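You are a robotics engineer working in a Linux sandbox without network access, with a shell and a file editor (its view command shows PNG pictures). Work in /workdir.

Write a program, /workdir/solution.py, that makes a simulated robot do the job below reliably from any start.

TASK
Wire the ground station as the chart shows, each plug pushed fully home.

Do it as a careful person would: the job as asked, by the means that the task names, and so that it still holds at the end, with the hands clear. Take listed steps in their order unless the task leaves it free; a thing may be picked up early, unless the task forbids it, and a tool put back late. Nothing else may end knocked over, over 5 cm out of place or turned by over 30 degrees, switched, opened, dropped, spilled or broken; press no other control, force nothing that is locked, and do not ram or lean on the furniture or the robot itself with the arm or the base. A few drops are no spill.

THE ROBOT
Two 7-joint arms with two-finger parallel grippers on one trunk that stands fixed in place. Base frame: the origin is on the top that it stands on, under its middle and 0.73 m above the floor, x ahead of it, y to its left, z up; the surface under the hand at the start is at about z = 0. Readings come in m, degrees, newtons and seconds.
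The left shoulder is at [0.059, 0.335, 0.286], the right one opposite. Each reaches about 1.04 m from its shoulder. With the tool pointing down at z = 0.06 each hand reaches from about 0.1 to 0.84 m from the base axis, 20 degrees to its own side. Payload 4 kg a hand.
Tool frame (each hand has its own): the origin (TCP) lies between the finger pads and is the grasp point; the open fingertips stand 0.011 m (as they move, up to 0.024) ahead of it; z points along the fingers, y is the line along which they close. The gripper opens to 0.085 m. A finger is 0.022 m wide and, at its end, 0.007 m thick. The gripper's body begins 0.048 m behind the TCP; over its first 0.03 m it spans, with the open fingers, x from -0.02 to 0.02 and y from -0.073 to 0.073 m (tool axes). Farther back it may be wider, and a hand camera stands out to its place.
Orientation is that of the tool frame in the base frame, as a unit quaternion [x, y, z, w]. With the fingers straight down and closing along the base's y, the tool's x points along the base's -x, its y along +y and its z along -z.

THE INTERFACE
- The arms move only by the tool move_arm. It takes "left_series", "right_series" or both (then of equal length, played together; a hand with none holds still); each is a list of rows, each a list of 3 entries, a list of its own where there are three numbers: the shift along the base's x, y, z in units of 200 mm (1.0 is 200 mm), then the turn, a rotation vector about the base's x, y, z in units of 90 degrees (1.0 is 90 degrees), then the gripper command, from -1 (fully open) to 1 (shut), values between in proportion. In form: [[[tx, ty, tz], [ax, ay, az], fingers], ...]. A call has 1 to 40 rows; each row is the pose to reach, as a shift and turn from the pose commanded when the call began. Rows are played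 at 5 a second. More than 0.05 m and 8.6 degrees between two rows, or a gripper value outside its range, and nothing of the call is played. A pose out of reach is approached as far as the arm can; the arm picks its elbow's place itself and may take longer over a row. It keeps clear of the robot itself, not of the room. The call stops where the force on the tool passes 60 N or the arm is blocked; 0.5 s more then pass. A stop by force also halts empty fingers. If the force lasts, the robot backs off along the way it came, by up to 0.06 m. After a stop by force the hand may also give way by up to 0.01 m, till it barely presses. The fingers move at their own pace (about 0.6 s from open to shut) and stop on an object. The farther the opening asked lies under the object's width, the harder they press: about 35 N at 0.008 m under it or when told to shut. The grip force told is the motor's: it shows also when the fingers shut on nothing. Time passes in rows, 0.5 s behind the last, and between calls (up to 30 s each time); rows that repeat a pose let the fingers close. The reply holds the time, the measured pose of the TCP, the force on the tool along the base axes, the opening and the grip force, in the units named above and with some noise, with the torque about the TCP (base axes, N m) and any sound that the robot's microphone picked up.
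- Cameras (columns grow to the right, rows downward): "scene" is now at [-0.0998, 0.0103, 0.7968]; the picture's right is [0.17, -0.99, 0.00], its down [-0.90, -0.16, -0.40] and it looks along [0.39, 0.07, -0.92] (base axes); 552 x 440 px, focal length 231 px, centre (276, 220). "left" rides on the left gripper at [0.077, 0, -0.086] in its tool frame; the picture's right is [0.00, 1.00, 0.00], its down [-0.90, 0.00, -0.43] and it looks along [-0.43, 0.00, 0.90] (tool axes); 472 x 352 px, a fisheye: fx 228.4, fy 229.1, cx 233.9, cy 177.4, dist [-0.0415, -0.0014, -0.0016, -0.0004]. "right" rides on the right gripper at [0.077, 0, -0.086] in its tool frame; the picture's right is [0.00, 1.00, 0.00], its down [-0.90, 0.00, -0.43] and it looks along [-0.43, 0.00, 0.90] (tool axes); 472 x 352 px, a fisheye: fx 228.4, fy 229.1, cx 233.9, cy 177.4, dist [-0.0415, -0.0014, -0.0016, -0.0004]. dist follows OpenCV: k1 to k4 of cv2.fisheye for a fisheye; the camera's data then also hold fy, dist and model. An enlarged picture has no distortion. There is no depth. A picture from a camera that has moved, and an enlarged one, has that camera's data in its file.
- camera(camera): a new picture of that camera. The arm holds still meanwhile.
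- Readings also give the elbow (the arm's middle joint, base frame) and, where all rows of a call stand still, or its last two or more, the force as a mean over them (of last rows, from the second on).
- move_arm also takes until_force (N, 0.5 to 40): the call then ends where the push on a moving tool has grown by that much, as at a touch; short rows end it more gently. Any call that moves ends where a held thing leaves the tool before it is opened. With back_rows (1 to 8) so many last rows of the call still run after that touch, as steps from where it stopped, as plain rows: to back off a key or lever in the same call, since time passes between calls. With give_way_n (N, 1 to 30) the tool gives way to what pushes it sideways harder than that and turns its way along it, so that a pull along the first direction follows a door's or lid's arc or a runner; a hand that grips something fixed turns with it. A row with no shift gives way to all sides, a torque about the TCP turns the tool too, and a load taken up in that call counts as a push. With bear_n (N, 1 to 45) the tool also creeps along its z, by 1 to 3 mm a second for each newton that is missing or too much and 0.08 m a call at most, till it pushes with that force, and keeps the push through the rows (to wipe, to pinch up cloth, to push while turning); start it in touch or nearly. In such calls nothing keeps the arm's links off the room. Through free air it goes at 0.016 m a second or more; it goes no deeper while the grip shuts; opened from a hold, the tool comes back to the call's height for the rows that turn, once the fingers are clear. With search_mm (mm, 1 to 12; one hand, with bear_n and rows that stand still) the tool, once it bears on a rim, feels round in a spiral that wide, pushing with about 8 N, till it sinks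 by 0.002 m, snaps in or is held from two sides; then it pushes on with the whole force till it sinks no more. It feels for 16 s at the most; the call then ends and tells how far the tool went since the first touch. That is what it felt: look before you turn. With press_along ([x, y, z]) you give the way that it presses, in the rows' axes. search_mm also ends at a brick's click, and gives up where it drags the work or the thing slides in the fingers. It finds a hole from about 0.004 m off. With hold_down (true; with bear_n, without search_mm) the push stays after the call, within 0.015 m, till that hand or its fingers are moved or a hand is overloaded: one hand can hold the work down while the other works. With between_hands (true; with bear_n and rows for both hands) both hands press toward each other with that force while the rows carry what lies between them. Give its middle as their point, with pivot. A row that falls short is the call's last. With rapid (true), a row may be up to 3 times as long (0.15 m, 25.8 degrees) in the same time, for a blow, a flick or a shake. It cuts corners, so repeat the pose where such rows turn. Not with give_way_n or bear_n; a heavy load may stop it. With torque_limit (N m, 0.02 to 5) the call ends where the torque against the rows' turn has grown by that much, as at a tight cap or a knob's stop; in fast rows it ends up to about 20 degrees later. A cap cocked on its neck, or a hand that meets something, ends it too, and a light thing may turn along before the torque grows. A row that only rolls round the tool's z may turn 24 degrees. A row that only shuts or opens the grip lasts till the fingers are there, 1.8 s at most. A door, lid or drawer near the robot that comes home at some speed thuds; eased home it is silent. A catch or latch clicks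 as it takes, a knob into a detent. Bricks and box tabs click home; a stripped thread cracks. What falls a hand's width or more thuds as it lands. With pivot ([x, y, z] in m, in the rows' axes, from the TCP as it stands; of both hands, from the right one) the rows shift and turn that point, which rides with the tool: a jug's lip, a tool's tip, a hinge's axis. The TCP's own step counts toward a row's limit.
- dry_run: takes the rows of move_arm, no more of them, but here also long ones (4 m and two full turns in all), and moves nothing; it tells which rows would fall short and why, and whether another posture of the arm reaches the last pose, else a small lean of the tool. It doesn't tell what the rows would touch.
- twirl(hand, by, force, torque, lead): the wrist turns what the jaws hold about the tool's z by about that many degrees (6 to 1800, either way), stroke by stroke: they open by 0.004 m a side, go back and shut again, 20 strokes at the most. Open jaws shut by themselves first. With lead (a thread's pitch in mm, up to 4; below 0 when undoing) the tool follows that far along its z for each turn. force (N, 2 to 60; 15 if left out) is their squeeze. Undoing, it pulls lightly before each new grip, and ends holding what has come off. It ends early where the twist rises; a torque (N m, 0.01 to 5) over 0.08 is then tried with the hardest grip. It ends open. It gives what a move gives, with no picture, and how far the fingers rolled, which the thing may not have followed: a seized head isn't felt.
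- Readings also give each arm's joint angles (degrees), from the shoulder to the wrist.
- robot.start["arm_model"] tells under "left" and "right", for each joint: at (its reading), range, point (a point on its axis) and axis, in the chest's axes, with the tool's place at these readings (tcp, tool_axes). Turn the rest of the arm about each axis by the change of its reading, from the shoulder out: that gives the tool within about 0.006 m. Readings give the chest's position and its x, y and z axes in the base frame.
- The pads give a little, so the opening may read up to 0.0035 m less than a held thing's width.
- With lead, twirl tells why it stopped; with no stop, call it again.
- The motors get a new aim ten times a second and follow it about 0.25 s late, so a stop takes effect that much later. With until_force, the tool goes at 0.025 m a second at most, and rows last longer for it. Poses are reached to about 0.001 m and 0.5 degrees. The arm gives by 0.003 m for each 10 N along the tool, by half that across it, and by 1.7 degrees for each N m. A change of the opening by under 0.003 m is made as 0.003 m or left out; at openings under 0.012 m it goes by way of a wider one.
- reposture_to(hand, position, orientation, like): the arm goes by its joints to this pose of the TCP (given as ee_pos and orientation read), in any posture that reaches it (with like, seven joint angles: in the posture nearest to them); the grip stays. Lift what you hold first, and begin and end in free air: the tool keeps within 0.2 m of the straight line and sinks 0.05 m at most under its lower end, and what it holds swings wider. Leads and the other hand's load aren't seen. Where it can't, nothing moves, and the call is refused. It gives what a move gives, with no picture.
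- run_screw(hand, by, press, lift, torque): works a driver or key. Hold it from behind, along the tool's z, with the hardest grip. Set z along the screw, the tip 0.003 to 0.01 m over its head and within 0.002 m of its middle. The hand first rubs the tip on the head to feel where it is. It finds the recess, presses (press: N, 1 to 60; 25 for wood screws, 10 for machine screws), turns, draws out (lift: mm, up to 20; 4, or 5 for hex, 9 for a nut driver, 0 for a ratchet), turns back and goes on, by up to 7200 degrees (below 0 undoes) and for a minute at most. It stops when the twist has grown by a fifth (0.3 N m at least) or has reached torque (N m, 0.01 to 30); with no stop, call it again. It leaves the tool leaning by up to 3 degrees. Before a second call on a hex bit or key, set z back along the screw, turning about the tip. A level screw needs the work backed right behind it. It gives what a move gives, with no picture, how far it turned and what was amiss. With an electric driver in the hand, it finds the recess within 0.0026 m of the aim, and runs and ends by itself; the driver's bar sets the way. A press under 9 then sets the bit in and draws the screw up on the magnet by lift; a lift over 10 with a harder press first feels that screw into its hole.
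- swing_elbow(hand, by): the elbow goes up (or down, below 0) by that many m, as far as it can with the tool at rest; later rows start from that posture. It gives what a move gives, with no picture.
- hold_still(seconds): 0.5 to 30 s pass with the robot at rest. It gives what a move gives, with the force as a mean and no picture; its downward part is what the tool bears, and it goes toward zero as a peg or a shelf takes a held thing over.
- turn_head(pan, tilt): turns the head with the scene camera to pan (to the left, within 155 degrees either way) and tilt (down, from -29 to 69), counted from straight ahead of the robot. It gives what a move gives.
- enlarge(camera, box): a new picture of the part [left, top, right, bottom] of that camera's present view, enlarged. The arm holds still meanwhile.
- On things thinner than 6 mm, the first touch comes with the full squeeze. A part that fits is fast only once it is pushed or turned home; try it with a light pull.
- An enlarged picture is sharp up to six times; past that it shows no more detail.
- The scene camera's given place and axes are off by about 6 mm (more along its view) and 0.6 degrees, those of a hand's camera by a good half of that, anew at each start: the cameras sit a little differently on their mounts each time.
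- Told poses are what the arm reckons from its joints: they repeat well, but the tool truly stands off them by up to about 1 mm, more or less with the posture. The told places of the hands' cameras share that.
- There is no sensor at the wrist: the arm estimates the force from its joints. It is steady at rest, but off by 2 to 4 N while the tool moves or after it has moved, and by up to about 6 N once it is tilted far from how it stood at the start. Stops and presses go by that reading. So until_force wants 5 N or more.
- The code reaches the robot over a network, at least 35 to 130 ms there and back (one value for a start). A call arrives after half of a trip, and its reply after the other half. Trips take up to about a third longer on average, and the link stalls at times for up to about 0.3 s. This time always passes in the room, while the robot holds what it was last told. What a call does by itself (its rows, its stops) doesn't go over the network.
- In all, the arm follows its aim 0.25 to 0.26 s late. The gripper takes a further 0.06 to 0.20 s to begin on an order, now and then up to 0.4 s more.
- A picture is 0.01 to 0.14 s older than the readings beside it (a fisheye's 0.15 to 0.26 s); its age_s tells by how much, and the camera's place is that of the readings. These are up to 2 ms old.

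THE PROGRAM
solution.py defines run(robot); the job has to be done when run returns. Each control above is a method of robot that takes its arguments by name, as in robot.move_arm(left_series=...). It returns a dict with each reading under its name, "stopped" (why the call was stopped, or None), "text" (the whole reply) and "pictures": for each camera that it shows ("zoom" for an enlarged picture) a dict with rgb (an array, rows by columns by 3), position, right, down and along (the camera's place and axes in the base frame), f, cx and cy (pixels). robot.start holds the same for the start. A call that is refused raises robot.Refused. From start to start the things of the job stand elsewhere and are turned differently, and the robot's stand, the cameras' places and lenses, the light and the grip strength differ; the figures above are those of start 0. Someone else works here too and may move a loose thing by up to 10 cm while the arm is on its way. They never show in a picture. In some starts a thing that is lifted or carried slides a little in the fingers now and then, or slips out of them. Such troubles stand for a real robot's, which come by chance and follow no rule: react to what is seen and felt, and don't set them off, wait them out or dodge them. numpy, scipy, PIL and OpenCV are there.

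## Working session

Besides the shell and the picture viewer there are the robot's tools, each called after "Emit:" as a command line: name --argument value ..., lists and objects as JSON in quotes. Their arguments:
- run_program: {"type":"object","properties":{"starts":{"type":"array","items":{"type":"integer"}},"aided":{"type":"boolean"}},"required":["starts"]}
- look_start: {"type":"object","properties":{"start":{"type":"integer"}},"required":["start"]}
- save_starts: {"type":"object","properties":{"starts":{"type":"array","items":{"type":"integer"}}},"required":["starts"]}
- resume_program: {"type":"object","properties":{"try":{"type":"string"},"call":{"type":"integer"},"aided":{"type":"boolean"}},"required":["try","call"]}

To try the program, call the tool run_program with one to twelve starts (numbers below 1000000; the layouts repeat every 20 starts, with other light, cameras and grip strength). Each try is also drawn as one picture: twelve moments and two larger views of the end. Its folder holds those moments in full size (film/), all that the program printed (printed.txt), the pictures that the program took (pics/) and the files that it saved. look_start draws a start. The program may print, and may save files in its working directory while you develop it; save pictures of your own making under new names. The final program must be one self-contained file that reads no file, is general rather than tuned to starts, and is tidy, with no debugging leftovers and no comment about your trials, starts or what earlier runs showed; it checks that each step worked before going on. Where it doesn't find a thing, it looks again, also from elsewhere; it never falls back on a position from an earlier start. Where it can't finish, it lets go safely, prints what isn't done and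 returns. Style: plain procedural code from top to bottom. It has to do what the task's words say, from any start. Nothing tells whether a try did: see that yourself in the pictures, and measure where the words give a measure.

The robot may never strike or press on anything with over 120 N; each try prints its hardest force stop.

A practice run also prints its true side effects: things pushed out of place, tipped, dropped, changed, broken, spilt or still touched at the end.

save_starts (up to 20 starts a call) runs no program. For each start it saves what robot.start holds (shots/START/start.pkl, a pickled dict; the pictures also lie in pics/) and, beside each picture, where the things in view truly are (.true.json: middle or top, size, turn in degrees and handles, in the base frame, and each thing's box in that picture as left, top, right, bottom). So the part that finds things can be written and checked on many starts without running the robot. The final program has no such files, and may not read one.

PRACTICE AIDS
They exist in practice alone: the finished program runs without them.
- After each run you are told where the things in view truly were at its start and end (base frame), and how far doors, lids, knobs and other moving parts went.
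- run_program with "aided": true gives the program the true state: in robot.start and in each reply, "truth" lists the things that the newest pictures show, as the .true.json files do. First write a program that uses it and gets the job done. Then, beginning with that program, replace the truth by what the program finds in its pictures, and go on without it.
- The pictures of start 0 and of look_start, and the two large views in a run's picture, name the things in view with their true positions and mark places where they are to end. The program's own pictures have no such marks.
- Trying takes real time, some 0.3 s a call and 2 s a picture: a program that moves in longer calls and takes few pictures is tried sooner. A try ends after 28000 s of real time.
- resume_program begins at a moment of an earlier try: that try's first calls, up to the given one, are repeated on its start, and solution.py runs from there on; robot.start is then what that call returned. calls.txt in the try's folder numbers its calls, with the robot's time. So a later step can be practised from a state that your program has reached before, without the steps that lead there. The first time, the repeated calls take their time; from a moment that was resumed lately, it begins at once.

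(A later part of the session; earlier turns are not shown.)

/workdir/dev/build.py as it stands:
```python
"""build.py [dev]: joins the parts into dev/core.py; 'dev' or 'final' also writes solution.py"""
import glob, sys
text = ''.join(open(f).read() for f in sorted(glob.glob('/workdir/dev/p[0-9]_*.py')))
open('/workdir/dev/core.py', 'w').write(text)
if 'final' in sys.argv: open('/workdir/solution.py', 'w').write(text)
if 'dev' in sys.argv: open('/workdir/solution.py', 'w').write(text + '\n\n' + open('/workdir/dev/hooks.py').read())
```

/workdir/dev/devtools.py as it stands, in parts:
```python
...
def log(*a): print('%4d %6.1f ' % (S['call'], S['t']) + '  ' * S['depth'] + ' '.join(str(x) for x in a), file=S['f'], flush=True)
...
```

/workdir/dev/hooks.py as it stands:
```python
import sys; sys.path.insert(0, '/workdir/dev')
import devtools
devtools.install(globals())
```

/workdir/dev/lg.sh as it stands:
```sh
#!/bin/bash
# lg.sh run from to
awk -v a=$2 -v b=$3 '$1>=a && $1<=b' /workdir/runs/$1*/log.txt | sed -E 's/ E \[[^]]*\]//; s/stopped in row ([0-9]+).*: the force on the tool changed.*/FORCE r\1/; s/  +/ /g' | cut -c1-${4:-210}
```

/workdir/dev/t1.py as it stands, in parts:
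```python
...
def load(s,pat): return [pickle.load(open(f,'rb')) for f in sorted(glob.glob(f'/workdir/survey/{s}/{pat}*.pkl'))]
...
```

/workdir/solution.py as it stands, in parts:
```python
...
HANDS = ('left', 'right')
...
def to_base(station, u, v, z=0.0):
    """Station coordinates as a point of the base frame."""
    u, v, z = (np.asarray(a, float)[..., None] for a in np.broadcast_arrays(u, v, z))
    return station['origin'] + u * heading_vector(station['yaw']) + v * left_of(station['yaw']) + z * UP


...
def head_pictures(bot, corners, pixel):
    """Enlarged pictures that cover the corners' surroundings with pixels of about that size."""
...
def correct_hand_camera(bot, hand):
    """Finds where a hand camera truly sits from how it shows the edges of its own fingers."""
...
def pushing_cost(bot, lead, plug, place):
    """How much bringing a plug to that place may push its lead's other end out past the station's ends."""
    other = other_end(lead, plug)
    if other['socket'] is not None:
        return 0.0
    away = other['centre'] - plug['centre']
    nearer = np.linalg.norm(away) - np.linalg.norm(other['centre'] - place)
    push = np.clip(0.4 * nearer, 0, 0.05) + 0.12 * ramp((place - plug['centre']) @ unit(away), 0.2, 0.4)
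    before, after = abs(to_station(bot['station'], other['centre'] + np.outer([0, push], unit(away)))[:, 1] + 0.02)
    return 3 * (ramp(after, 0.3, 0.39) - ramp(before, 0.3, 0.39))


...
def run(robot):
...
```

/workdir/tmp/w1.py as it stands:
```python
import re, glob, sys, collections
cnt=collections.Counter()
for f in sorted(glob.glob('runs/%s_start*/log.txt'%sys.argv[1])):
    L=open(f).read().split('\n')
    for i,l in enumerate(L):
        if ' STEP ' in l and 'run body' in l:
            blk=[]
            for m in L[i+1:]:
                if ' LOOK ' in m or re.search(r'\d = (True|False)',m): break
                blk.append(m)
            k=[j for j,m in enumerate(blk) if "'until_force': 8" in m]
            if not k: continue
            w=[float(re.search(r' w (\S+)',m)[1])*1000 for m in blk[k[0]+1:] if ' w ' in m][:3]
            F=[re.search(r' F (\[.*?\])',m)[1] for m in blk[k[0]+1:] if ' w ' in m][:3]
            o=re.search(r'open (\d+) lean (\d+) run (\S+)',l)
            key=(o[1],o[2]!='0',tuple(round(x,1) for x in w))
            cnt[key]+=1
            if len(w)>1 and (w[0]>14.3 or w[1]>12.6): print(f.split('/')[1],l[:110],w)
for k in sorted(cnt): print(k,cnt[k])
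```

Emit:
run_program --starts '[180,197,191,194,181,189,198,187,183,196]'

```text
start 180: the program ran to its end; ended at 505 s after 279 calls; force stops 0; side effects: none; picture: runs/029_start180/film.png
truly, at the start (base frame, m): power lead middle [0.204, 0.091, 0.003]; power plug middle [0.19, 0.311, 0.006], turned -36.0 degrees; power plug middle [0.218, -0.13, 0.006], turned -29.0 degrees; video lead middle [0.243, -0.014, 0.003]; video plug middle [0.213, 0.207, 0.006], turned 70.0 degrees; video plug middle [0.233, -0.236, 0.006], turned 14.0 degrees; power lead middle [0.312, -0.092, 0.004]; power plug middle [0.341, 0.127, 0.006], turned 29.0 degrees; power plug middle [0.285, -0.311, 0.006], turned -130.0 degrees; video lead middle [0.32, 0.03, 0.003]; video plug middle [0.297, 0.253, 0.006], turned -71.0 degrees; video plug middle [0.362, -0.188, 0.006], turned -39.0 degrees; power lead middle [0.379, 0.077, 0.003]; power plug middle [0.358, 0.297, 0.006], turned -63.0 degrees; power plug middle [0.401, -0.143, 0.006], turned -45.0 degrees; wiring chart middle [0.643, 0.007, 0.133], turned -89.0 degrees
truly, at the end (base frame, m): power lead middle [0.357, -0.136, 0.021]; power plug middle [0.46, -0.017, 0.042], turned -9.0 degrees; power plug middle [0.46, -0.245, 0.042], turned -125.0 degrees; video lead middle [0.345, 0.175, 0.021]; video plug middle [0.462, 0.208, 0.042], turned -6.0 degrees; video plug middle [0.462, 0.147, 0.042], turned 39.0 degrees; power lead middle [0.385, 0.096, 0.028]; power plug middle [0.46, 0.262, 0.042], turned -21.0 degrees; power plug middle [0.46, -0.069, 0.042], turned 57.0 degrees; video lead middle [0.358, -0.077, 0.021]; video plug middle [0.462, 0.043, 0.042], turned 68.0 degrees;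 video plug middle [0.462, -0.191, 0.042], turned 146.0 degrees; power lead middle [0.357, -0.021, 0.018]; power plug middle [0.46, 0.095, 0.042], turned -37.0 degrees; power plug middle [0.46, -0.121, 0.042], turned 155.0 degrees; scrap tray middle [0.388, -0.46, 0.012], turned -90.0 degrees
All leads are wired as the chart shows, and every plug is home.

start 197: the program ran to its end; ended at 629 s after 332 calls; force stops 0; side effects: none; picture: runs/029_start197/film.png
truly, at the start (base frame, m): power lead middle [0.228, 0.037, 0.003]; power plug middle [0.228, 0.258, 0.006], turned -1.0 degrees; power plug middle [0.232, -0.184, 0.006], turned -87.0 degrees; video lead middle [0.246, -0.066, 0.003]; video plug middle [0.289, 0.153, 0.006], turned -20.0 degrees; video plug middle [0.208, -0.286, 0.006], turned -96.0 degrees; power lead middle [0.334, -0.059, 0.004]; power plug middle [0.334, 0.162, 0.006], turned -155.0 degrees; power plug middle [0.352, -0.277, 0.006], turned 17.0 degrees; video lead middle [0.308, 0.011, 0.003]; video plug middle [0.32, 0.225, 0.006], turned -89.0 degrees; video plug middle [0.389, -0.188, 0.006], turned -9.0 degrees; power lead middle [0.431, -0.071, 0.003]; power plug middle [0.422, 0.15, 0.006], turned -66.0 degrees; power plug middle [0.44, -0.292, 0.006], turned -49.0 degrees; wiring chart middle [0.641, 0.028, 0.133], turned -89.0 degrees
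truly, at the end (base frame, m): power lead middle [0.357, -0.134, 0.022]; power plug middle [0.46, -0.017, 0.042], turned -34.0 degrees; power plug middle [0.46, -0.245, 0.042], turned 38.0 degrees; video lead middle [0.346, 0.175, 0.021]; video plug middle [0.462, 0.208, 0.042], turned -67.0 degrees; video plug middle [0.462, 0.147, 0.042], turned -45.0 degrees; power lead middle [0.385, 0.094, 0.028]; power plug middle [0.46, 0.262, 0.042], turned 82.0 degrees; power plug middle [0.46, -0.069, 0.042], turned -25.0 degrees; video lead middle [0.358, -0.078, 0.022]; video plug middle [0.462, 0.043, 0.042], turned -86.0 degrees; video plug middle [0.462, -0.191, 0.042], turned 101.0 degrees; power lead middle [0.356, -0.017, 0.018]; power plug middle [0.46, 0.095, 0.042], turned -13.0 degrees; power plug middle [0.46, -0.121, 0.042], turned 168.0 degrees; scrap tray middle [0.388, -0.46, 0.012], turned -90.0 degrees
All leads are wired as the chart shows, and every plug is home.

start 191: the program ran to its end; ended at 601 s after 371 calls; force stops 0; side effects: none; picture: runs/029_start191/film.png
truly, at the start (base frame, m): power lead middle [0.264, 0.243, 0.003]; power plug middle [0.378, 0.432, 0.006], turned -71.0 degrees; power plug middle [0.151, 0.052, 0.006], turned -93.0 degrees; video lead middle [0.328, 0.302, 0.004]; video plug middle [0.476, 0.467, 0.006], turned -147.0 degrees; video plug middle [0.176, 0.141, 0.006], turned -68.0 degrees; power lead middle [0.38, 0.281, 0.003]; power plug middle [0.526, 0.447, 0.006], turned -110.0 degrees; power plug middle [0.235, 0.115, 0.006], turned -92.0 degrees; video lead middle [0.453, 0.271, 0.003]; video plug middle [0.61, 0.431, 0.006], turned -128.0 degrees; video plug middle [0.297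, 0.112, 0.006], turned -122.0 degrees; power lead middle [0.426, 0.196, 0.003]; power plug middle [0.6, 0.332, 0.006], turned -121.0 degrees; power plug middle [0.251, 0.06, 0.006], turned -103.0 degrees; wiring chart middle [0.604, 0.042, 0.133], turned -133.0 degrees
truly, at the end (base frame, m): power lead middle [0.298, 0.147, 0.02]; power plug middle [0.455, 0.158, 0.042], turned -35.0 degrees; power plug middle [0.294, -0.004, 0.042], turned 136.0 degrees; video lead middle [0.509, 0.374, 0.021]; video plug middle [0.616, 0.315, 0.042], turned 16.0 degrees; video plug middle [0.572, 0.272, 0.042], turned 55.0 degrees; power lead middle [0.38, 0.231, 0.019]; power plug middle [0.534, 0.237, 0.042], turned -27.0 degrees; power plug middle [0.381, 0.084, 0.042], turned 119.0 degrees; video lead middle [0.341, 0.187, 0.019]; video plug middle [0.499, 0.198, 0.042], turned -18.0 degrees; video plug middle [0.333, 0.033, 0.042], turned 122.0 degrees; power lead middle [0.484, 0.288, 0.021]; power plug middle [0.652, 0.355, 0.042], turned -14.0 degrees; power plug middle [0.418, 0.121, 0.042], turned 125.0 degrees; scrap tray middle [0.09, -0.105, 0.012], turned -135.0 degrees
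All leads are wired as the chart shows, and every plug is home.

start 194: the program ran to its end; ended at 562 s after 313 calls; force stops 0; side effects: none; picture: runs/029_start194/film.png
truly, at the start (base frame, m): power lead middle [0.232, 0.097, 0.003]; power plug middle [0.24, 0.318, 0.006], turned -71.0 degrees; power plug middle [0.224, -0.125, 0.006], turned -53.0 degrees; video lead middle [0.277, 0.084, 0.003]; video plug middle [0.275, 0.307, 0.006], turned -83.0 degrees; video plug middle [0.28, -0.14, 0.006], turned -77.0 degrees; power lead middle [0.314, 0.005, 0.003]; power plug middle [0.326, 0.226, 0.006], turned -72.0 degrees; power plug middle [0.301, -0.215, 0.006], turned -54.0 degrees; video lead middle [0.362, -0.059, 0.003]; video plug middle [0.359, 0.165, 0.006], turned -83.0 degrees; video plug middle [0.365, -0.282, 0.006], turned -77.0 degrees; power lead middle [0.447, -0.085, 0.003]; power plug middle [0.444, 0.136, 0.006], turned -68.0 degrees; power plug middle [0.451, -0.306, 0.006], turned -50.0 degrees; wiring chart middle [0.655, 0.058, 0.133], turned -91.0 degrees
truly, at the end (base frame, m): power lead middle [0.357, -0.135, 0.022]; power plug middle [0.46, -0.017, 0.042], turned 50.0 degrees; power plug middle [0.46, -0.245, 0.042], turned -26.0 degrees; video lead middle [0.345, 0.175, 0.021]; video plug middle [0.462, 0.208, 0.042], turned -36.0 degrees; video plug middle [0.462, 0.147, 0.042], turned 16.0 degrees; power lead middle [0.385, 0.096, 0.03]; power plug middle [0.46, 0.262, 0.042], turned 13.0 degrees; power plug middle [0.46, -0.069, 0.042], turned 86.0 degrees; video lead middle [0.358, -0.078, 0.021]; video plug middle [0.462, 0.043, 0.042], turned 0.0 degrees; video plug middle [0.463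, -0.191, 0.042], turned -157.0 degrees; power lead middle [0.356, -0.019, 0.019]; power plug middle [0.46, 0.095, 0.042], turned 87.0 degrees; power plug middle [0.46, -0.121, 0.042], turned 173.0 degrees; scrap tray middle [0.388, -0.46, 0.012], turned -90.0 degrees
All leads are wired as the chart shows, and every plug is home.

start 181: the program ran to its end; ended at 703 s after 386 calls; force stops 0; side effects: none; picture: runs/029_start181/film.png
truly, at the start (base frame, m): power lead middle [0.315, -0.098, 0.003]; power plug middle [0.351, 0.12, 0.006], turned -69.0 degrees; power plug middle [0.278, -0.316, 0.006], turned 87.0 degrees; video lead middle [0.299, -0.025, 0.005]; video plug middle [0.295, 0.196, 0.006], turned -156.0 degrees; video plug middle [0.321, -0.243, 0.006], turned -74.0 degrees; power lead middle [0.291, 0.05, 0.003]; power plug middle [0.262, 0.269, 0.006], turned -46.0 degrees; power plug middle [0.33, -0.167, 0.006], turned -87.0 degrees; video lead middle [0.331, 0.056, 0.003]; video plug middle [0.298, 0.276, 0.006], turned -68.0 degrees; video plug middle [0.375, -0.162, 0.006], turned -56.0 degrees; power lead middle [0.419, -0.118, 0.003]; power plug middle [0.406, 0.103, 0.006], turned -65.0 degrees; power plug middle [0.432, -0.339, 0.006], turned -47.0 degrees; wiring chart middle [0.649, -0.065, 0.133], turned -90.0 degrees
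truly, at the end (base frame, m): power lead middle [0.386, -0.084, 0.029]; power plug middle [0.46, -0.017, 0.042], turned -74.0 degrees; power plug middle [0.46, -0.244, 0.042], turned 95.0 degrees; video lead middle [0.381, 0.112, 0.031]; video plug middle [0.462, 0.208, 0.042], turned 57.0 degrees; video plug middle [0.462, 0.147, 0.042], turned 103.0 degrees; power lead middle [0.382, 0.0, 0.044]; power plug middle [0.46, 0.095, 0.042], turned 36.0 degrees; power plug middle [0.46, -0.121, 0.042], turned 151.0 degrees; video lead middle [0.374, -0.058, 0.021]; video plug middle [0.462, 0.043, 0.042], turned 56.0 degrees; video plug middle [0.462, -0.191, 0.042], turned 141.0 degrees; power lead middle [0.39, 0.096, 0.019]; power plug middle [0.46, 0.262, 0.042], turned 38.0 degrees; power plug middle [0.46, -0.069, 0.042], turned -21.0 degrees; scrap tray middle [0.388, -0.46, 0.012], turned -90.0 degrees
All leads are wired as the chart shows, and every plug is home.

start 189: the program ran to its end; ended at 603 s after 392 calls; force stops 0; side effects: none; picture: runs/029_start189/film.png
truly, at the start (base frame, m): power lead middle [0.28, 0.306, 0.003]; power plug middle [0.441, 0.458, 0.006], turned -115.0 degrees; power plug middle [0.12, 0.154, 0.006], turned -97.0 degrees; video lead middle [0.335, 0.125, 0.003]; video plug middle [0.45, 0.316, 0.006], turned -113.0 degrees; video plug middle [0.219, -0.067, 0.006], turned -114.0 degrees; power lead middle [0.343, 0.247, 0.003]; power plug middle [0.506, 0.396, 0.006], turned -139.0 degrees; power plug middle [0.181, 0.096, 0.006], turned -109.0 degrees; video lead middle [0.403, 0.284, 0.003]; video plug middle [0.542, 0.458, 0.006], turned 175.0 degrees; video plug middle [0.263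, 0.11, 0.006], turned -132.0 degrees; power lead middle [0.462, 0.192, 0.003]; power plug middle [0.621, 0.345, 0.006], turned -101.0 degrees; power plug middle [0.303, 0.038, 0.006], turned -98.0 degrees; wiring chart middle [0.598, 0.033, 0.133], turned -134.0 degrees
truly, at the end (base frame, m): power lead middle [0.264, 0.112, 0.021]; power plug middle [0.419, 0.122, 0.042], turned -107.0 degrees; power plug middle [0.258, -0.039, 0.042], turned -13.0 degrees; video lead middle [0.333, 0.165, 0.023]; video plug middle [0.464, 0.163, 0.042], turned -10.0 degrees; video plug middle [0.298, -0.002, 0.042], turned 127.0 degrees; power lead middle [0.391, 0.211, 0.025]; power plug middle [0.499, 0.201, 0.042], turned -16.0 degrees; power plug middle [0.346, 0.049, 0.042], turned 103.0 degrees; video lead middle [0.456, 0.292, 0.023]; video plug middle [0.58, 0.28, 0.042], turned 3.0 degrees; video plug middle [0.537, 0.236, 0.042], turned 169.0 degrees; power lead middle [0.448, 0.253, 0.022]; power plug middle [0.617, 0.319, 0.042], turned 24.0 degrees; power plug middle [0.383, 0.085, 0.042], turned 116.0 degrees; scrap tray middle [0.055, -0.14, 0.012], turned -135.0 degrees
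All leads are wired as the chart shows, and every plug is home.

start 198: the program ran to its end; ended at 588 s after 367 calls; force stops 0; side effects: none; picture: runs/029_start198/film.png
truly, at the start (base frame, m): power lead middle [0.336, 0.342, 0.003]; power plug middle [0.499, 0.493, 0.006], turned -116.0 degrees; power plug middle [0.174, 0.192, 0.006], turned -98.0 degrees; video lead middle [0.372, 0.202, 0.003]; video plug middle [0.515, 0.375, 0.006], turned 41.0 degrees; video plug middle [0.234, 0.027, 0.006], turned 56.0 degrees; power lead middle [0.49, 0.306, 0.003]; power plug middle [0.641, 0.468, 0.006], turned 42.0 degrees; power plug middle [0.335, 0.148, 0.006], turned 12.0 degrees; video lead middle [0.504, 0.263, 0.003]; video plug middle [0.664, 0.418, 0.006], turned -130.0 degrees; video plug middle [0.343, 0.107, 0.006], turned -124.0 degrees; power lead middle [0.494, 0.16, 0.003]; power plug middle [0.658, 0.308, 0.006], turned -117.0 degrees; power plug middle [0.329, 0.012, 0.006], turned -99.0 degrees; wiring chart middle [0.678, 0.059, 0.133], turned -135.0 degrees
truly, at the end (base frame, m): power lead middle [0.37, 0.148, 0.021]; power plug middle [0.526, 0.157, 0.042], turned -39.0 degrees; power plug middle [0.364, -0.004, 0.042], turned 8.0 degrees; video lead middle [0.58, 0.374, 0.021]; video plug middle [0.686, 0.315, 0.042], turned -12.0 degrees; video plug middle [0.643, 0.272, 0.042], turned -5.0 degrees; power lead middle [0.555, 0.288, 0.021]; power plug middle [0.723, 0.355, 0.042], turned -39.0 degrees; power plug middle [0.489, 0.121, 0.042], turned 141.0 degrees; video lead middle [0.424, 0.195, 0.019]; video plug middle [0.57, 0.198, 0.042], turned -2.0 degrees; video plug middle [0.404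, 0.033, 0.042], turned 155.0 degrees; power lead middle [0.447, 0.224, 0.02]; power plug middle [0.605, 0.237, 0.042], turned 144.0 degrees; power plug middle [0.452, 0.084, 0.042], turned 51.0 degrees; scrap tray middle [0.161, -0.105, 0.012], turned -135.0 degrees
All leads are wired as the chart shows, and every plug is home.

start 187: the program ran to its end; ended at 684 s after 363 calls; force stops 0; side effects: none; picture: runs/029_start187/film.png
truly, at the start (base frame, m): power lead middle [0.216, 0.065, 0.003]; power plug middle [0.213, 0.286, 0.006], turned -75.0 degrees; power plug middle [0.22, -0.157, 0.006], turned 42.0 degrees; video lead middle [0.238, -0.019, 0.003]; video plug middle [0.225, 0.204, 0.006], turned 87.0 degrees; video plug middle [0.253, -0.242, 0.006], turned 77.0 degrees; power lead middle [0.428, -0.073, 0.003]; power plug middle [0.449, 0.147, 0.006], turned 8.0 degrees; power plug middle [0.424, -0.294, 0.006], turned -57.0 degrees; video lead middle [0.325, 0.061, 0.003]; video plug middle [0.277, 0.28, 0.006], turned -71.0 degrees; video plug middle [0.373, -0.157, 0.006], turned -66.0 degrees; power lead middle [0.422, 0.033, 0.004]; power plug middle [0.418, 0.253, 0.006], turned -70.0 degrees; power plug middle [0.442, -0.185, 0.006], turned -77.0 degrees; wiring chart middle [0.646, 0.02, 0.133], turned -90.0 degrees
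truly, at the end (base frame, m): power lead middle [0.356, -0.018, 0.02]; power plug middle [0.46, 0.095, 0.042], turned -79.0 degrees; power plug middle [0.46, -0.121, 0.042], turned -167.0 degrees; video lead middle [0.345, 0.175, 0.021]; video plug middle [0.462, 0.208, 0.042], turned -48.0 degrees; video plug middle [0.462, 0.147, 0.042], turned 138.0 degrees; power lead middle [0.365, -0.136, 0.02]; power plug middle [0.46, -0.017, 0.042], turned -124.0 degrees; power plug middle [0.46, -0.245, 0.042], turned 96.0 degrees; video lead middle [0.359, -0.08, 0.018]; video plug middle [0.462, 0.043, 0.042], turned -24.0 degrees; video plug middle [0.463, -0.191, 0.042], turned -172.0 degrees; power lead middle [0.387, 0.094, 0.024]; power plug middle [0.46, 0.262, 0.042], turned -6.0 degrees; power plug middle [0.46, -0.069, 0.042], turned -115.0 degrees; scrap tray middle [0.388, -0.46, 0.012], turned -90.0 degrees
All leads are wired as the chart shows, and every plug is home.

start 183: the program ran to its end; ended at 655 s after 427 calls; force stops 0; side effects: none; picture: runs/029_start183/film.png
truly, at the start (base frame, m): power lead middle [0.214, 0.198, 0.003]; power plug middle [0.328, 0.388, 0.006], turned -100.0 degrees; power plug middle [0.101, 0.008, 0.006], turned -82.0 degrees; video lead middle [0.375, 0.33, 0.003]; video plug middle [0.53, 0.491, 0.006], turned -128.0 degrees; video plug middle [0.22, 0.169, 0.006], turned -122.0 degrees; power lead middle [0.483, 0.216, 0.003]; power plug middle [0.642, 0.37, 0.006], turned -115.0 degrees; power plug middle [0.323, 0.063, 0.006], turned -97.0 degrees; video lead middle [0.347, 0.181, 0.004]; video plug middle [0.502, 0.334, 0.006], turned -167.0 degrees; video plug middle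 [0.18, 0.037, 0.006], turned -164.0 degrees; power lead middle [0.382, 0.225, 0.003]; power plug middle [0.512, 0.404, 0.006], turned -107.0 degrees; power plug middle [0.254, 0.046, 0.006], turned -90.0 degrees; wiring chart middle [0.578, 0.018, 0.133], turned -133.0 degrees
truly, at the end (base frame, m): power lead middle [0.263, 0.111, 0.02]; power plug middle [0.419, 0.122, 0.042], turned -31.0 degrees; power plug middle [0.258, -0.039, 0.042], turned 174.0 degrees; video lead middle [0.474, 0.339, 0.021]; video plug middle [0.58, 0.28, 0.042], turned -30.0 degrees; video plug middle [0.537, 0.236, 0.042], turned 123.0 degrees; power lead middle [0.352, 0.202, 0.02]; power plug middle [0.499, 0.201, 0.042], turned 149.0 degrees; power plug middle [0.346, 0.049, 0.042], turned 47.0 degrees; video lead middle [0.305, 0.151, 0.02]; video plug middle [0.463, 0.163, 0.042], turned -92.0 degrees; video plug middle [0.298, -0.002, 0.042], turned 131.0 degrees; power lead middle [0.449, 0.252, 0.019]; power plug middle [0.617, 0.319, 0.042], turned -52.0 degrees; power plug middle [0.383, 0.085, 0.042], turned 139.0 degrees; scrap tray middle [0.055, -0.14, 0.012], turned -135.0 degrees
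All leads are wired as the chart shows, and every plug is home.

start 196: the program ran to its end; ended at 714 s after 387 calls; force stops 0; side effects: none; picture: runs/029_start196/film.png
truly, at the start (base frame, m): power lead middle [0.251, -0.14, 0.003]; power plug middle [0.265, 0.081, 0.006], turned -83.0 degrees; power plug middle [0.233, -0.36, 0.006], turned -72.0 degrees; video lead middle [0.243, -0.065, 0.003]; video plug middle [0.26, 0.158, 0.006], turned -69.0 degrees; video plug middle [0.224, -0.288, 0.006], turned -70.0 degrees; power lead middle [0.391, -0.009, 0.003]; power plug middle [0.45, 0.204, 0.006], turned -109.0 degrees; power plug middle [0.334, -0.223, 0.006], turned 71.0 degrees; video lead middle [0.418, 0.079, 0.004]; video plug middle [0.416, 0.302, 0.006], turned 163.0 degrees; video plug middle [0.399, -0.143, 0.006], turned 77.0 degrees; power lead middle [0.43, -0.112, 0.003]; power plug middle [0.444, 0.108, 0.006], turned -19.0 degrees; power plug middle [0.417, -0.333, 0.006], turned 78.0 degrees; wiring chart middle [0.643, 0.0, 0.133], turned -88.0 degrees
truly, at the end (base frame, m): power lead middle [0.356, -0.133, 0.023]; power plug middle [0.46, -0.017, 0.042], turned 53.0 degrees; power plug middle [0.46, -0.245, 0.042], turned 68.0 degrees; video lead middle [0.345, 0.176, 0.021]; video plug middle [0.462, 0.208, 0.042], turned 13.0 degrees; video plug middle [0.462, 0.147, 0.042], turned -108.0 degrees; power lead middle [0.387, 0.096, 0.025]; power plug middle [0.46, 0.262, 0.042], turned 53.0 degrees; power plug middle [0.46, -0.069, 0.042], turned 126.0 degrees; video lead middle [0.362, -0.064, 0.02]; video plug middle [0.462, 0.043, 0.042], turned 37.0 degrees; video plug middle [0.463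, -0.191, 0.042], turned 120.0 degrees; power lead middle [0.363, -0.031, 0.021]; power plug middle [0.46, 0.095, 0.042], turned 65.0 degrees; power plug middle [0.46, -0.121, 0.042], turned 102.0 degrees; scrap tray middle [0.388, -0.46, 0.012], turned -90.0 degrees
All leads are wired as the chart shows, and every plug is home.
```

```bash
cd /workdir && dev/sum.sh 029 2>&1 | cut -c1-330; sed -i "s/ w (\\\\S+)'/ w (\\\\S+)'/" tmp/w1.py; cat > tmp/w2.py <<'EOF'
import re, glob, sys, collections
import numpy as np
R=[]
for f in sorted(glob.glob('runs/%s_start*/log.txt'%sys.argv[1])):
    L=open(f).read().split('\n')
    for i,l in enumerate(L):
        if ' STEP ' in l and 'run body' in l:
            blk=[]
            for m in L[i+1:]:
                if ' LOOK ' in m or re.search(r'\d = (True|False)',m): break
                blk.append(m)
            k=[j for j,m in enumerate(blk) if "'until_force': 8" in m]
            if not k: continue
            w=[tuple(map(float,re.search(r' w (\S+) g (\S+)',m).groups())) for m in blk[k[0]+1:] if ' w ' in m][:3]
            o=re.search(r'open (\d+) lean (\d+) run (\S+)',l)
            if len(w)<3 or w[0][1]>1.6: print(f.split('/')[1],l[:100],w)
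            else: R.append(w[0])
R=np.array(R); print(len(R),R.min(0),R.max(0))
EOF
python tmp/w2.py 029; sed -i 's/ + 0.12 \* ramp((place - plug/ + 0.0 * ramp((place - plug/' solution.py; grep -n "0.0 \* ramp" solution.py
```

```text
== 029_start180: 10 steps,  279 504.6 real time 586
63:Rr>7 81:Rl>3 99:Rl>0 117:Rr>6 136:Yr>8 154:Yl>4 173:Rr>9 192:Rl>5 211:Yr>1 229:Yr>2
== 029_start181: 18 steps,  386 702.6 real time 1106
63:Rl>0 81:Rrpin26~ 94:Rr>6 112:Yr>8 130:Ylbody-16~ 145:Yl>4 163:Rl>3 lay_a FAIL 181:Rr>3 FAIL 187:Rr>7 205:Rr>3 223:Rl>5 241:Rr>9 260:Yl>1 279:Yrpin26~ (285 slip) 291:Yrpin26~ 305:Yrbody6~ 320:Yrbody12~ 335:Yr>2
== 029_start183: 15 steps,  427 655.3 real time 819
take_ 74:RrL13>7 96:RlL13>3 FAIL 113:RlL7cord-35~ FAIL 128:RlL19~ 147:Rl>3 170:Rl>0 193:Rlpin26~ 211:Rl>6 234:Yl>8 257:Yl>4 280:Yl>1 305:Yr~ 324:Yl>2 348:Rr>9 371:Rl>5
== 029_start187: 16 steps,  363 684.0 real time 852
64:RlL25~ 79:RlL7>0 97:Rrbody6~ 112:Rrcord-119~ 124:RrL13~ FAIL 134:RrL13cord-71~ 147:Rr>6 165:Rr>9 183:Rl>5 201:YrL7>4 220:Yr>8 238:Rl>7 256:Rrbody12~ 272:Rl>3 290:Yl>1 take_ 312:Yr>2
== 029_start189: 13 steps,  392 602.7 real time 839
take_ 74:YrL25~ 93:RlL25~ 112:RrL19~ 131:Rl>0 154:Rl>6 177:Yl>8 200:Yl>4 223:Rr>7 245:Rl>3 268:Yl>1 291:Yl>2 314:Rl>5 337:Rr>9
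== 029_start191: 12 steps,  371 601.2 real time 757
take_ 70:RlL19~ 89:Rl>0 112:Rl>6 135:Yl>4 158:Yl>8 181:Rl>3 204:Rl>7 227:Yl>1 250:Yr~ 269:Yl>2 294:Rl>9 317:Rl>5
== 029_start194: 12 steps,  313 561.5 real time 687
63:RlL25~ 78:RrL19~ 93:Rl>3 111:Rr>7 129:Yr>8 151:Yl>4 169:Rl>0 187:Rr>6 206:Rr>9 225:Rl>5 244:YrL7>1 263:Yr>2
== 029_start196: 17 steps,  387 714.2 real time 927
63:RlL25~ 79:RlL19~ 95:Rr~ 110:Yr>8 128:Ylbody18~ 143:Ylbody12~ 159:Yl>4 177:Rl>3 195:Rr>7 214:Rl>0 232:Rrbody12~ 247:Rr>6 266:Yl>1 285:Yr>2 303:Rl>5 322:Rl~ 337:Rr>9
== 029_start197: 14 steps,  332 628.5 real time 800
64:RlL7>3 82:RlL30~ FAIL 95:Rrcord-107~ FAIL 105:RlL13cord-59~ 118:Rr>7 136:Rl>0 155:Rrbody18~ 170:Rr>6 189:Yl>4 208:Yr>8 227:Rr>5 245:Rl>9 263:Yl>1 282:Yr>2
== 029_start198: 12 steps,  367 588.0 real time 769
take_ 71:RrL13>7 93:RlL25~ 112:Rl>3 135:Yl>4 158:Yl>8 181:Rl>0 204:Rlpin26~ 222:Rl>6 245:Yl>1 268:Yl>2 291:Rl>5 314:Rr>9
029_start187   64   64.0 STEP R (-24,137,81;0.80) left tips 6.7 open 17 lean 25 run body-6 to [-115.   92.] cost  [(0.014, 1.9), (0.0137, 20.1), (0.0137, 34.7)]
029_start187  124  192.5 STEP R (-39,-121,-82;0.79) right tips 4.5 open 21 lean 13 run body-6 to [-105.  -56.] co [(0.0208, 0.0), (0.0208, 0.1)]
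126 [0.0128 0.    ] [0.0141 1.5   ]
1183:    push = np.clip(0.4 * nearer, 0, 0.05) + 0.0 * ramp((place - plug['centre']) @ unit(away), 0.2, 0.4)
```

Emit:
run_program --starts '[160]'

```text
start 160: the program ran to its end; ended at 512 s after 281 calls; force stops 0; side effects: none; picture: runs/030_start160/film.png
truly, at the start (base frame, m): power lead middle [0.204, 0.091, 0.003]; power plug middle [0.19, 0.311, 0.006], turned -36.0 degrees; power plug middle [0.218, -0.13, 0.006], turned -29.0 degrees; video lead middle [0.243, -0.014, 0.003]; video plug middle [0.213, 0.207, 0.006], turned 70.0 degrees; video plug middle [0.233, -0.236, 0.006], turned 14.0 degrees; power lead middle [0.312, -0.092, 0.004]; power plug middle [0.341, 0.127, 0.006], turned 29.0 degrees; power plug middle [0.285, -0.311, 0.006], turned -130.0 degrees; video lead middle [0.32, 0.03, 0.003]; video plug middle [0.297, 0.253, 0.006], turned -71.0 degrees; video plug middle [0.362, -0.188, 0.006], turned -39.0 degrees; power lead middle [0.379, 0.077, 0.003]; power plug middle [0.358, 0.297, 0.006], turned -63.0 degrees; power plug middle [0.401, -0.143, 0.006], turned -45.0 degrees; wiring chart middle [0.643, 0.007, 0.133], turned -89.0 degrees
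truly, at the end (base frame, m): power lead middle [0.357, -0.136, 0.021]; power plug middle [0.46, -0.017, 0.042], turned 129.0 degrees; power plug middle [0.46, -0.245, 0.042], turned -64.0 degrees; video lead middle [0.355, 0.204, 0.022]; video plug middle [0.462, 0.208, 0.042], turned -30.0 degrees; video plug middle [0.462, 0.147, 0.042], turned 157.0 degrees; power lead middle [0.386, 0.096, 0.029]; power plug middle [0.46, 0.262, 0.042], turned -11.0 degrees; power plug middle [0.46, -0.069, 0.042], turned 129.0 degrees; video lead middle [0.358, -0.078, 0.021]; video plug middle [0.462, 0.043, 0.042], turned 54.0 degrees; video plug middle [0.462, -0.191, 0.042], turned -115.0 degrees; power lead middle [0.357, -0.02, 0.018]; power plug middle [0.46, 0.095, 0.042], turned 30.0 degrees; power plug middle [0.46, -0.121, 0.042], turned -146.0 degrees; scrap tray middle [0.388, -0.46, 0.012], turned -90.0 degrees
All leads are wired as the chart shows, and every plug is home.
```

```bash
cd /workdir && sed -n 60,100p dev/devextra.py; grep -v "> [lr] " runs/027_start160/log.txt | head -24 | cut -c1-260; ls dev
```

```text
        return r
    g['sight_plug'] = sight_plug
    ss = g['settle_station']
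    def settle_station(sightings, station):
        e, st = ss(sightings, station)
        log('settle', [int(s[1]) for s in sightings], np.degrees(e[3:]).round(2), g['ring_misses'](sightings, e, st).round(1))
        return e, st
    g['settle_station'] = settle_station
    fs = g['fit_station']
    def fit_station(points, sockets):
        r = fs(points, sockets)
        if len(points) < 5: log('rings', list(map(int, sockets)), ((g['to_station'](r, np.array(points)) - np.c_[0 * np.array(sockets), g['SOCKET_V'][sockets]]) * 1000).round(1).tolist())
        return r
    g['fit_station'] = fit_station
   0    0.0 locate_station []
   6    1.1 = {origin=[0.4733 0.0035 0.  ] yaw=0.01212}
   6    1.1 choose_wrist [left]
   7    5.5 choose_wrist [right]
   8    9.3 look_at_chart []
  12   10.5 = [[0 6] [1 2] [3 7] [4 8] [5 9]]
  13   12.2 correct_hand_camera [left]
  15   13.9 = True
  15   13.9 measure_station [left]
  34   36.0   settle [0, 0, 3, 3, 8, 8] [0.1  0.12 0.18] [-0.3  0.2 -0.1 -0.2 -0.1  0.3  0.  -0.4  0.4 -0.6  0.   0.6]
  34   36.0 = {origin=[0.473 0.0084 0.  ] yaw=-0.0006552}
  35   37.0 correct_hand_camera [right]
  37   39.0 = True
  37   39.0 measure_station [right]
  56   61.1   settle [9, 9, 6, 6, 1, 1] [ 0.05 -0.14  0.23] [ 0.3  0.1  0.2 -0.2 -0.   0.1 -0.   0.  -0.3 -0.2 -0.1  0.2]
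  56   61.1 = {origin=[ 0.47  0.0093 -0.  ] yaw=0.001562}
  58   62.2 correct_head_camera []
  60   62.2 = True
  62   62.2 LOOK R (-253,-138,-86;0.85) (-282,301,93;0.83) | R (-131,117,81;0.83) (-186,-319,-99;0.81) | R (-72,-150,-84;0.82) (-115,288,95;0.82) | Y (-237,-241,-101;0.79) (-259,194,100;0.80) | Y (-111,-193,-79;0.76) (-174,240,91;0.78) 10s
  63   62.2 STEP R (-72,-150,-84;0.82) right tips 1.8 open 21 lean 0 run body-6 to 7 cost 0.82 2.0s
  63   62.2 take_hold []
  65   71.0   SIGHT r  d [0.7 0.9] turn -1 score 0.91
  70   78.2 = True
  70   78.2 plug_in []
__pycache__
bak
build.py
core.py
core_before.py
devextra.py
devtools.py
ed.py
ends.py
hands.py
hooks.py
lg.sh
lib.py
lint.py
looks.py
p1_basic.py
p2_chart.py
p3_leads.py
p4_motion.py
p5_cameras.py
p6_survey.py
p7_plan.py
p8_act.py
p9_main.py
sheet.py
sum.sh
t1.py
t2.py
t3.py
t4.py
t5.py
t6.py
t7.py
t8.py
v1_dev.py
v2_core.py
```

```bash
cd /workdir && cat > dev/resume.py <<'EOF'
"""resume.py look.pkl: dev build whose get_ready restores the state of an earlier try"""
import subprocess, sys
subprocess.run(['python', '/workdir/dev/build.py', 'dev'])
open('/workdir/solution.py', 'a').write('''

def get_ready(bot):
    import pickle
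    d, robot = pickle.load(open(%r, 'rb')), bot['robot']
    robot.start = dict(robot.start, pictures={h: robot.camera(camera=h)['pictures'][h] for h in HANDS})
    bot.update(station=d['station'], stations=d['stations'], leads=d['leads'], home=d['home'], pairs=[(0,6),(1,2),(3,7),(4,8),(5,9)])
    for h in HANDS: correct_hand_camera(bot, h)
    bot['scene'] = robot.camera(camera='scene')['pictures']['scene']
    raw = head_pictures(bot, to_base(bot['station'], [0.05, 0.05, -0.38, -0.38], [0.42, -0.46, 0.42, -0.46]), 0.0009)[0]
    A, B = (np.array([p[n] for n in ('right', 'down', 'along')], float) for p in (raw, d['pictures'][0]))
    bot['errors']['scene'] = np.r_[A @ (d['pictures'][0]['position'] - np.array(raw['position'])), A @ Rotation.align_vectors(B, A)[0].as_rotvec()]
    print(bot['errors'])
''' % ('/workdir/' + sys.argv[1]))
EOF
python dev/resume.py runs/027_start160/230_look.pkl
```

```text
(no output)
```

Emit:
resume_program --try "027_start160" --call 228

```text
start 160: the program ran to its end; ended at 549 s after 132 calls; force stops 0; side effects: none; picture: runs/031_start160/film.png
truly, at the start (base frame, m): power lead middle [0.204, 0.091, 0.003]; power plug middle [0.19, 0.311, 0.006], turned -36.0 degrees; power plug middle [0.218, -0.13, 0.006], turned -29.0 degrees; video lead middle [0.243, -0.014, 0.003]; video plug middle [0.213, 0.207, 0.006], turned 70.0 degrees; video plug middle [0.233, -0.236, 0.006], turned 14.0 degrees; power lead middle [0.312, -0.092, 0.004]; power plug middle [0.341, 0.127, 0.006], turned 29.0 degrees; power plug middle [0.285, -0.311, 0.006], turned -130.0 degrees; video lead middle [0.32, 0.03, 0.003]; video plug middle [0.297, 0.253, 0.006], turned -71.0 degrees; video plug middle [0.362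, -0.188, 0.006], turned -39.0 degrees; power lead middle [0.379, 0.077, 0.003]; power plug middle [0.358, 0.297, 0.006], turned -63.0 degrees; power plug middle [0.401, -0.143, 0.006], turned -45.0 degrees; wiring chart middle [0.643, 0.007, 0.133], turned -89.0 degrees
truly, at the end (base frame, m): power lead middle [0.357, -0.135, 0.021]; power plug middle [0.46, -0.017, 0.042], turned -4.0 degrees; power plug middle [0.46, -0.245, 0.042], turned 154.0 degrees; video lead middle [0.347, 0.165, 0.021]; video plug middle [0.462, 0.208, 0.042], turned -1.0 degrees; video plug middle [0.462, 0.147, 0.042], turned -127.0 degrees; power lead middle [0.386, 0.096, 0.028]; power plug middle [0.46, 0.262, 0.042], turned -8.0 degrees; power plug middle [0.46, -0.069, 0.042], turned 90.0 degrees; video lead middle [0.358, -0.077, 0.021]; video plug middle [0.462, 0.043, 0.042], turned 65.0 degrees; video plug middle [0.462, -0.191, 0.042], turned 115.0 degrees; power lead middle [0.357, -0.021, 0.018]; power plug middle [0.46, 0.095, 0.042], turned -28.0 degrees; power plug middle [0.46, -0.121, 0.042], turned 176.0 degrees; scrap tray middle [0.388, -0.46, 0.012], turned -90.0 degrees
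{'left': array([0.0056, 0.003 , 0.0002, 0.    , 0.    , 0.    ]), 'right': array([-0.0036, -0.0024,  0.0001,  0.    ,  0.    ,  0.    ]), 'scene': array([-0.0003,  0.0003,  0.0006, -0.0006, -0.0048,  0.0083])}
All leads are wired as the chart shows, and every plug is home.
```

```bash
cd /workdir && dev/sum.sh 031; grep -E " (LOOK|STEP) " runs/031_start160/log.txt | sed -E 's/R S[0-9]\([^)]*\) S[0-9]\([^)]*\) \| //g' | cut -c1-170;  dev/lg.sh 029_start181 163 187 170;  dev/lg.sh 029_start181 279 290 190
```

```text
== 031_start160: 4 steps,  132 549.2 real time 217
18:none 41:none 66:Yrcord-131~ 81:Yr>1
  11  423.2 LOOK Y S2(1.0,0.68) (-304,365,89;0.76) | Y S8(0.0,0.70) S4(-1.0,0.64) 3s
  18  423.2 STEP none
  24  428.5 LOOK Y S2(-0.0,0.67) (-304,366,89;0.77) | Y S8(-1.0,0.72) S4(1.0,0.65) 4s
  41  428.5 STEP none
  47  434.7 LOOK Y S2(1.9,0.66) (-304,365,89;0.75) | Y S8(-1.0,0.68) S4(1.0,0.63) 4s
  66  434.7 STEP Y (-304,365,89;0.75) right tips 0.8 open 14 lean 0 run cord-131 to [-263.  148.] cost 3.04 22.3s
  80  466.4 LOOK Y S2(1.9,0.67) (-299,262,93;0.80) | Y S8(-1.0,0.69) S4(1.0,0.64) 7s
  81  466.4 STEP Y (-299,262,93;0.80) right tips 1.8 open 21 lean 0 run body-6 to 1 cost 1.02 1.3s
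 100  511.4 LOOK Y S2(1.9,0.65) S1(-0.0,0.70) | Y S8(-1.0,0.69) S4(1.0,0.64) 7s
 163 270.5 STEP R (-103,99,87;0.71) left tips 4.5 open 21 lean 0 run body-6 to 3 cost 1.73 2.0s
 163 270.5 take_hold []
 164 278.9 > l 19 [0.3677, 0.1019, 0.0834] F [1.6, -0.1, 1.2] w 0.0208 g 0.0 J [11, 34, -35, 115, 30, 39, 26] 2.9s
 165 278.9 SIGHT l d [-2. 1.3] turn 3 score 0.78
 166 280.7 > l 3 [0.3674, 0.1037, 0.0456] F [1.7, 0.1, -1.5] w 0.0208 g 0.2 J [15, 38, -29, 117, 34, 32, 20] 0.9s
 167 282.4 > l 6 {'until_force': 8} [0.367, 0.1039, 0.0287] F [1.8, 0.4, 1.5] w 0.0208 g 0.0 J [17, 40, -27, 118, 36, 30, 18] 1.4s
 168 283.8 > l 3 [0.367, 0.1039, 0.0287] F [1.9, 0.4, 1.5] w 0.0141 g 0.2 J [17, 40, -27, 118, 36, 30, 18] 2.3s
 169 285.0 > l 3 [0.367, 0.1039, 0.0288] F [1.9, 0.4, 1.5] w 0.012 g 19.2 J [17, 40, -27, 118, 36, 30, 18] 2.4s
 170 286.2 > l 3 [0.367, 0.1038, 0.0288] F [1.8, 0.3, 1.5] w 0.012 g 33.6 J [17, 40, -27, 118, 36, 30, 18] 1.6s
 170 286.2 = True
 170 286.2 plug_in []
 171 294.1 > l 18 {'until_force': 18} [0.4193, 0.0946, 0.0645] F [1.8, -0.9, 1.5] w 0.012 g 33.0 J [-1, 49, -54, 107, 51, 52, 100] 17.3s
 172 294.1 HOLD prior [-5.8 -0. 22.8] (array([-9.7, -0. , 22.8]), 'pitch 0.0 slide -3.9')
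 172 294.1 lay_aside []
 173 302.4 > l 12 {'until_force': 12} [0.3391, 0.115, 0.0471] F [-0.4, -0.9, -0.6] w 0.012 g 34.2 J [1, 45, -52, 122, 57, 41, 86] 16.4s
 174 304.1 > l 6 {'until_force': 8} [0.3392, 0.1144, 0.0313] F [1.4, 0.2, -1.0] w 0.012 g 33.5 J [3, 46, -49, 123, 60, 39, 84] 2.7s
 175 305.7 > l 3 [0.3392, 0.1145, 0.0313] F [1.4, 0.2, -0.9] w 0.0248 g 0.0 J [3, 46, -49, 123, 60, 39, 84] 2.0s
 176 307.1 > l 4 [0.3392, 0.114, 0.0856] F [1.1, 1.3, -0.1] w 0.0248 g 0.0 J [-2, 41, -58, 120, 50, 47, 92] 2.1s
 176 307.1 = False
 177 311.1 > l 17 [0.3409, 0.5899, 0.2201] F [1.7, 0.3, -0.7] w 0.0248 g 0.0 J [-82, 24, -54, 104, 22, 62, 98] 2.2s
 178 312.7 > l 0 [0.342, 0.5893, 0.2201] F [2.7, -0.5, -0.2] w 0.0248 g 0.0 J [-70, 19, -35, 104, 12, 60, 108] 1.1s
 180 312.7 LOOK R (-187,-279,-103;0.80) (-121,131,-159;0.68) | R (-210,259,95;0.81) (-144,-176,-79;0.80) | R S0(-1.0,0.66) S6(-1.0,0.60) | Y (-176,183,98;0.77) (-152,-249
 181 312.7 STEP R (-121,131,-159;0.68) right tips 1.8 open 21 lean 0 run body-6 to 3 cost 0.81 2.0s
 181 312.7 take_hold []
 182 322.1 > r 26 [0.3567, 0.1423, 0.0809] F [-0.5, 1.4, -0.3] w 0.0208 g 0.0 J [51, 47, -12, 79, 10, 54, -44] 3.6s
 183 322.1 SIGHT r d [-3.5 -0. ] turn -177 score 0.79
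 183 322.1 = False
 184 327.7 > r 23 [0.3407, -0.5897, 0.2199] F [-0.8, 0.5, -0.1] w 0.0208 g 0.0 J [-45, 15, -3, 105, 1, 58, 119] 3.0s
 186 327.7 LOOK R (-187,-279,-103;0.80) (-124,130,24;0.74) | R (-210,259,95;0.81) (-144,-176,-79;0.80) | R S0(-1.0,0.66) S6(-1.0,0.61) | Y (-176,183,98;0.77) (-152,-249,-
 187 327.7 STEP R (-144,-176,-79;0.80) right tips 1.8 open 21 lean 0 run body-6 to 7 cost 1.51 1.3s
 187 327.7 take_hold []
 279 521.0 STEP Y (-119,-183,-73;0.64) right tips 3.0 open 12 lean 0 run pin26 to [-152. -208.] cost 1.04 2.2s
 279 521.0 take_hold []
 280 527.5 > r 16 [0.3604, -0.1997, 0.0823] F [1.1, -0.2, 1.8] w 0.012 g 0.1 J [-4, 30, -36, 125, 32, 34, 50] 4.3s
 281 527.5 SIGHT r d [-2.3 0.6] turn 1 score 0.68
 282 529.2 > r 3 [0.3593, -0.1986, 0.0431] F [-0.8, 1.2, 0.5] w 0.012 g 0.2 J [1, 35, -29, 127, 39, 26, 44] 4.0s
 283 530.8 > r 5 {'until_force': 8} [0.3582, -0.1994, 0.0277] F [0.3, -0.1, 0.0] w 0.012 g 0.0 J [4, 36, -26, 128, 42, 23, 42] 7.1s
 284 532.2 > r 3 [0.3592, -0.1996, 0.0276] F [-0.5, 0.3, -0.9] w 0.0035 g 29.2 J [4, 36, -25, 128, 42, 22, 41] 6.0s
 284 532.2 = True
 284 532.2 shift_plug []
 285 534.6 > r 4 {'until_force': 12} [0.3288, -0.2005, 0.0459] F [-0.1, 1.8, 1.4] w 0.0 g 27.3 J [2, 32, -30, 132, 41, 23, 39] stopped in row 3 (right hand): the held thing left the tool; th
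 286 536.0 > r 3 [0.329, -0.2004, 0.0458] F [0.1, 1.7, 1.4] w 0.016 g 0.1 J [2, 32, -30, 132, 41, 23, 39] 0.8s
 287 537.4 > r 4 [0.329, -0.2007, 0.1009] F [0.5, 0.3, 0.3] w 0.016 g 0.0 J [-7, 25, -42, 129, 30, 34, 49] 1.3s
 288 540.6 > r 13 [0.3412, -0.5892, 0.2196] F [0.0, 0.3, 0.3] w 0.016 g 0.0 J [-71, 19, -37, 104, 14, 60, 106] 2.5s
 290 540.6 LOOK R S9(1.9,0.58) S5(-1.0,0.61) | R S7(-1.0,0.65) S3(1.9,0.54) | R S0(-1.0,0.66) S6(-1.9,0.59) | Y S1(-0.0,0.64) (-128,-179,-84;0.60) | Y S8(-1.0,0.66) S4(1.0,0.54) 7s
```

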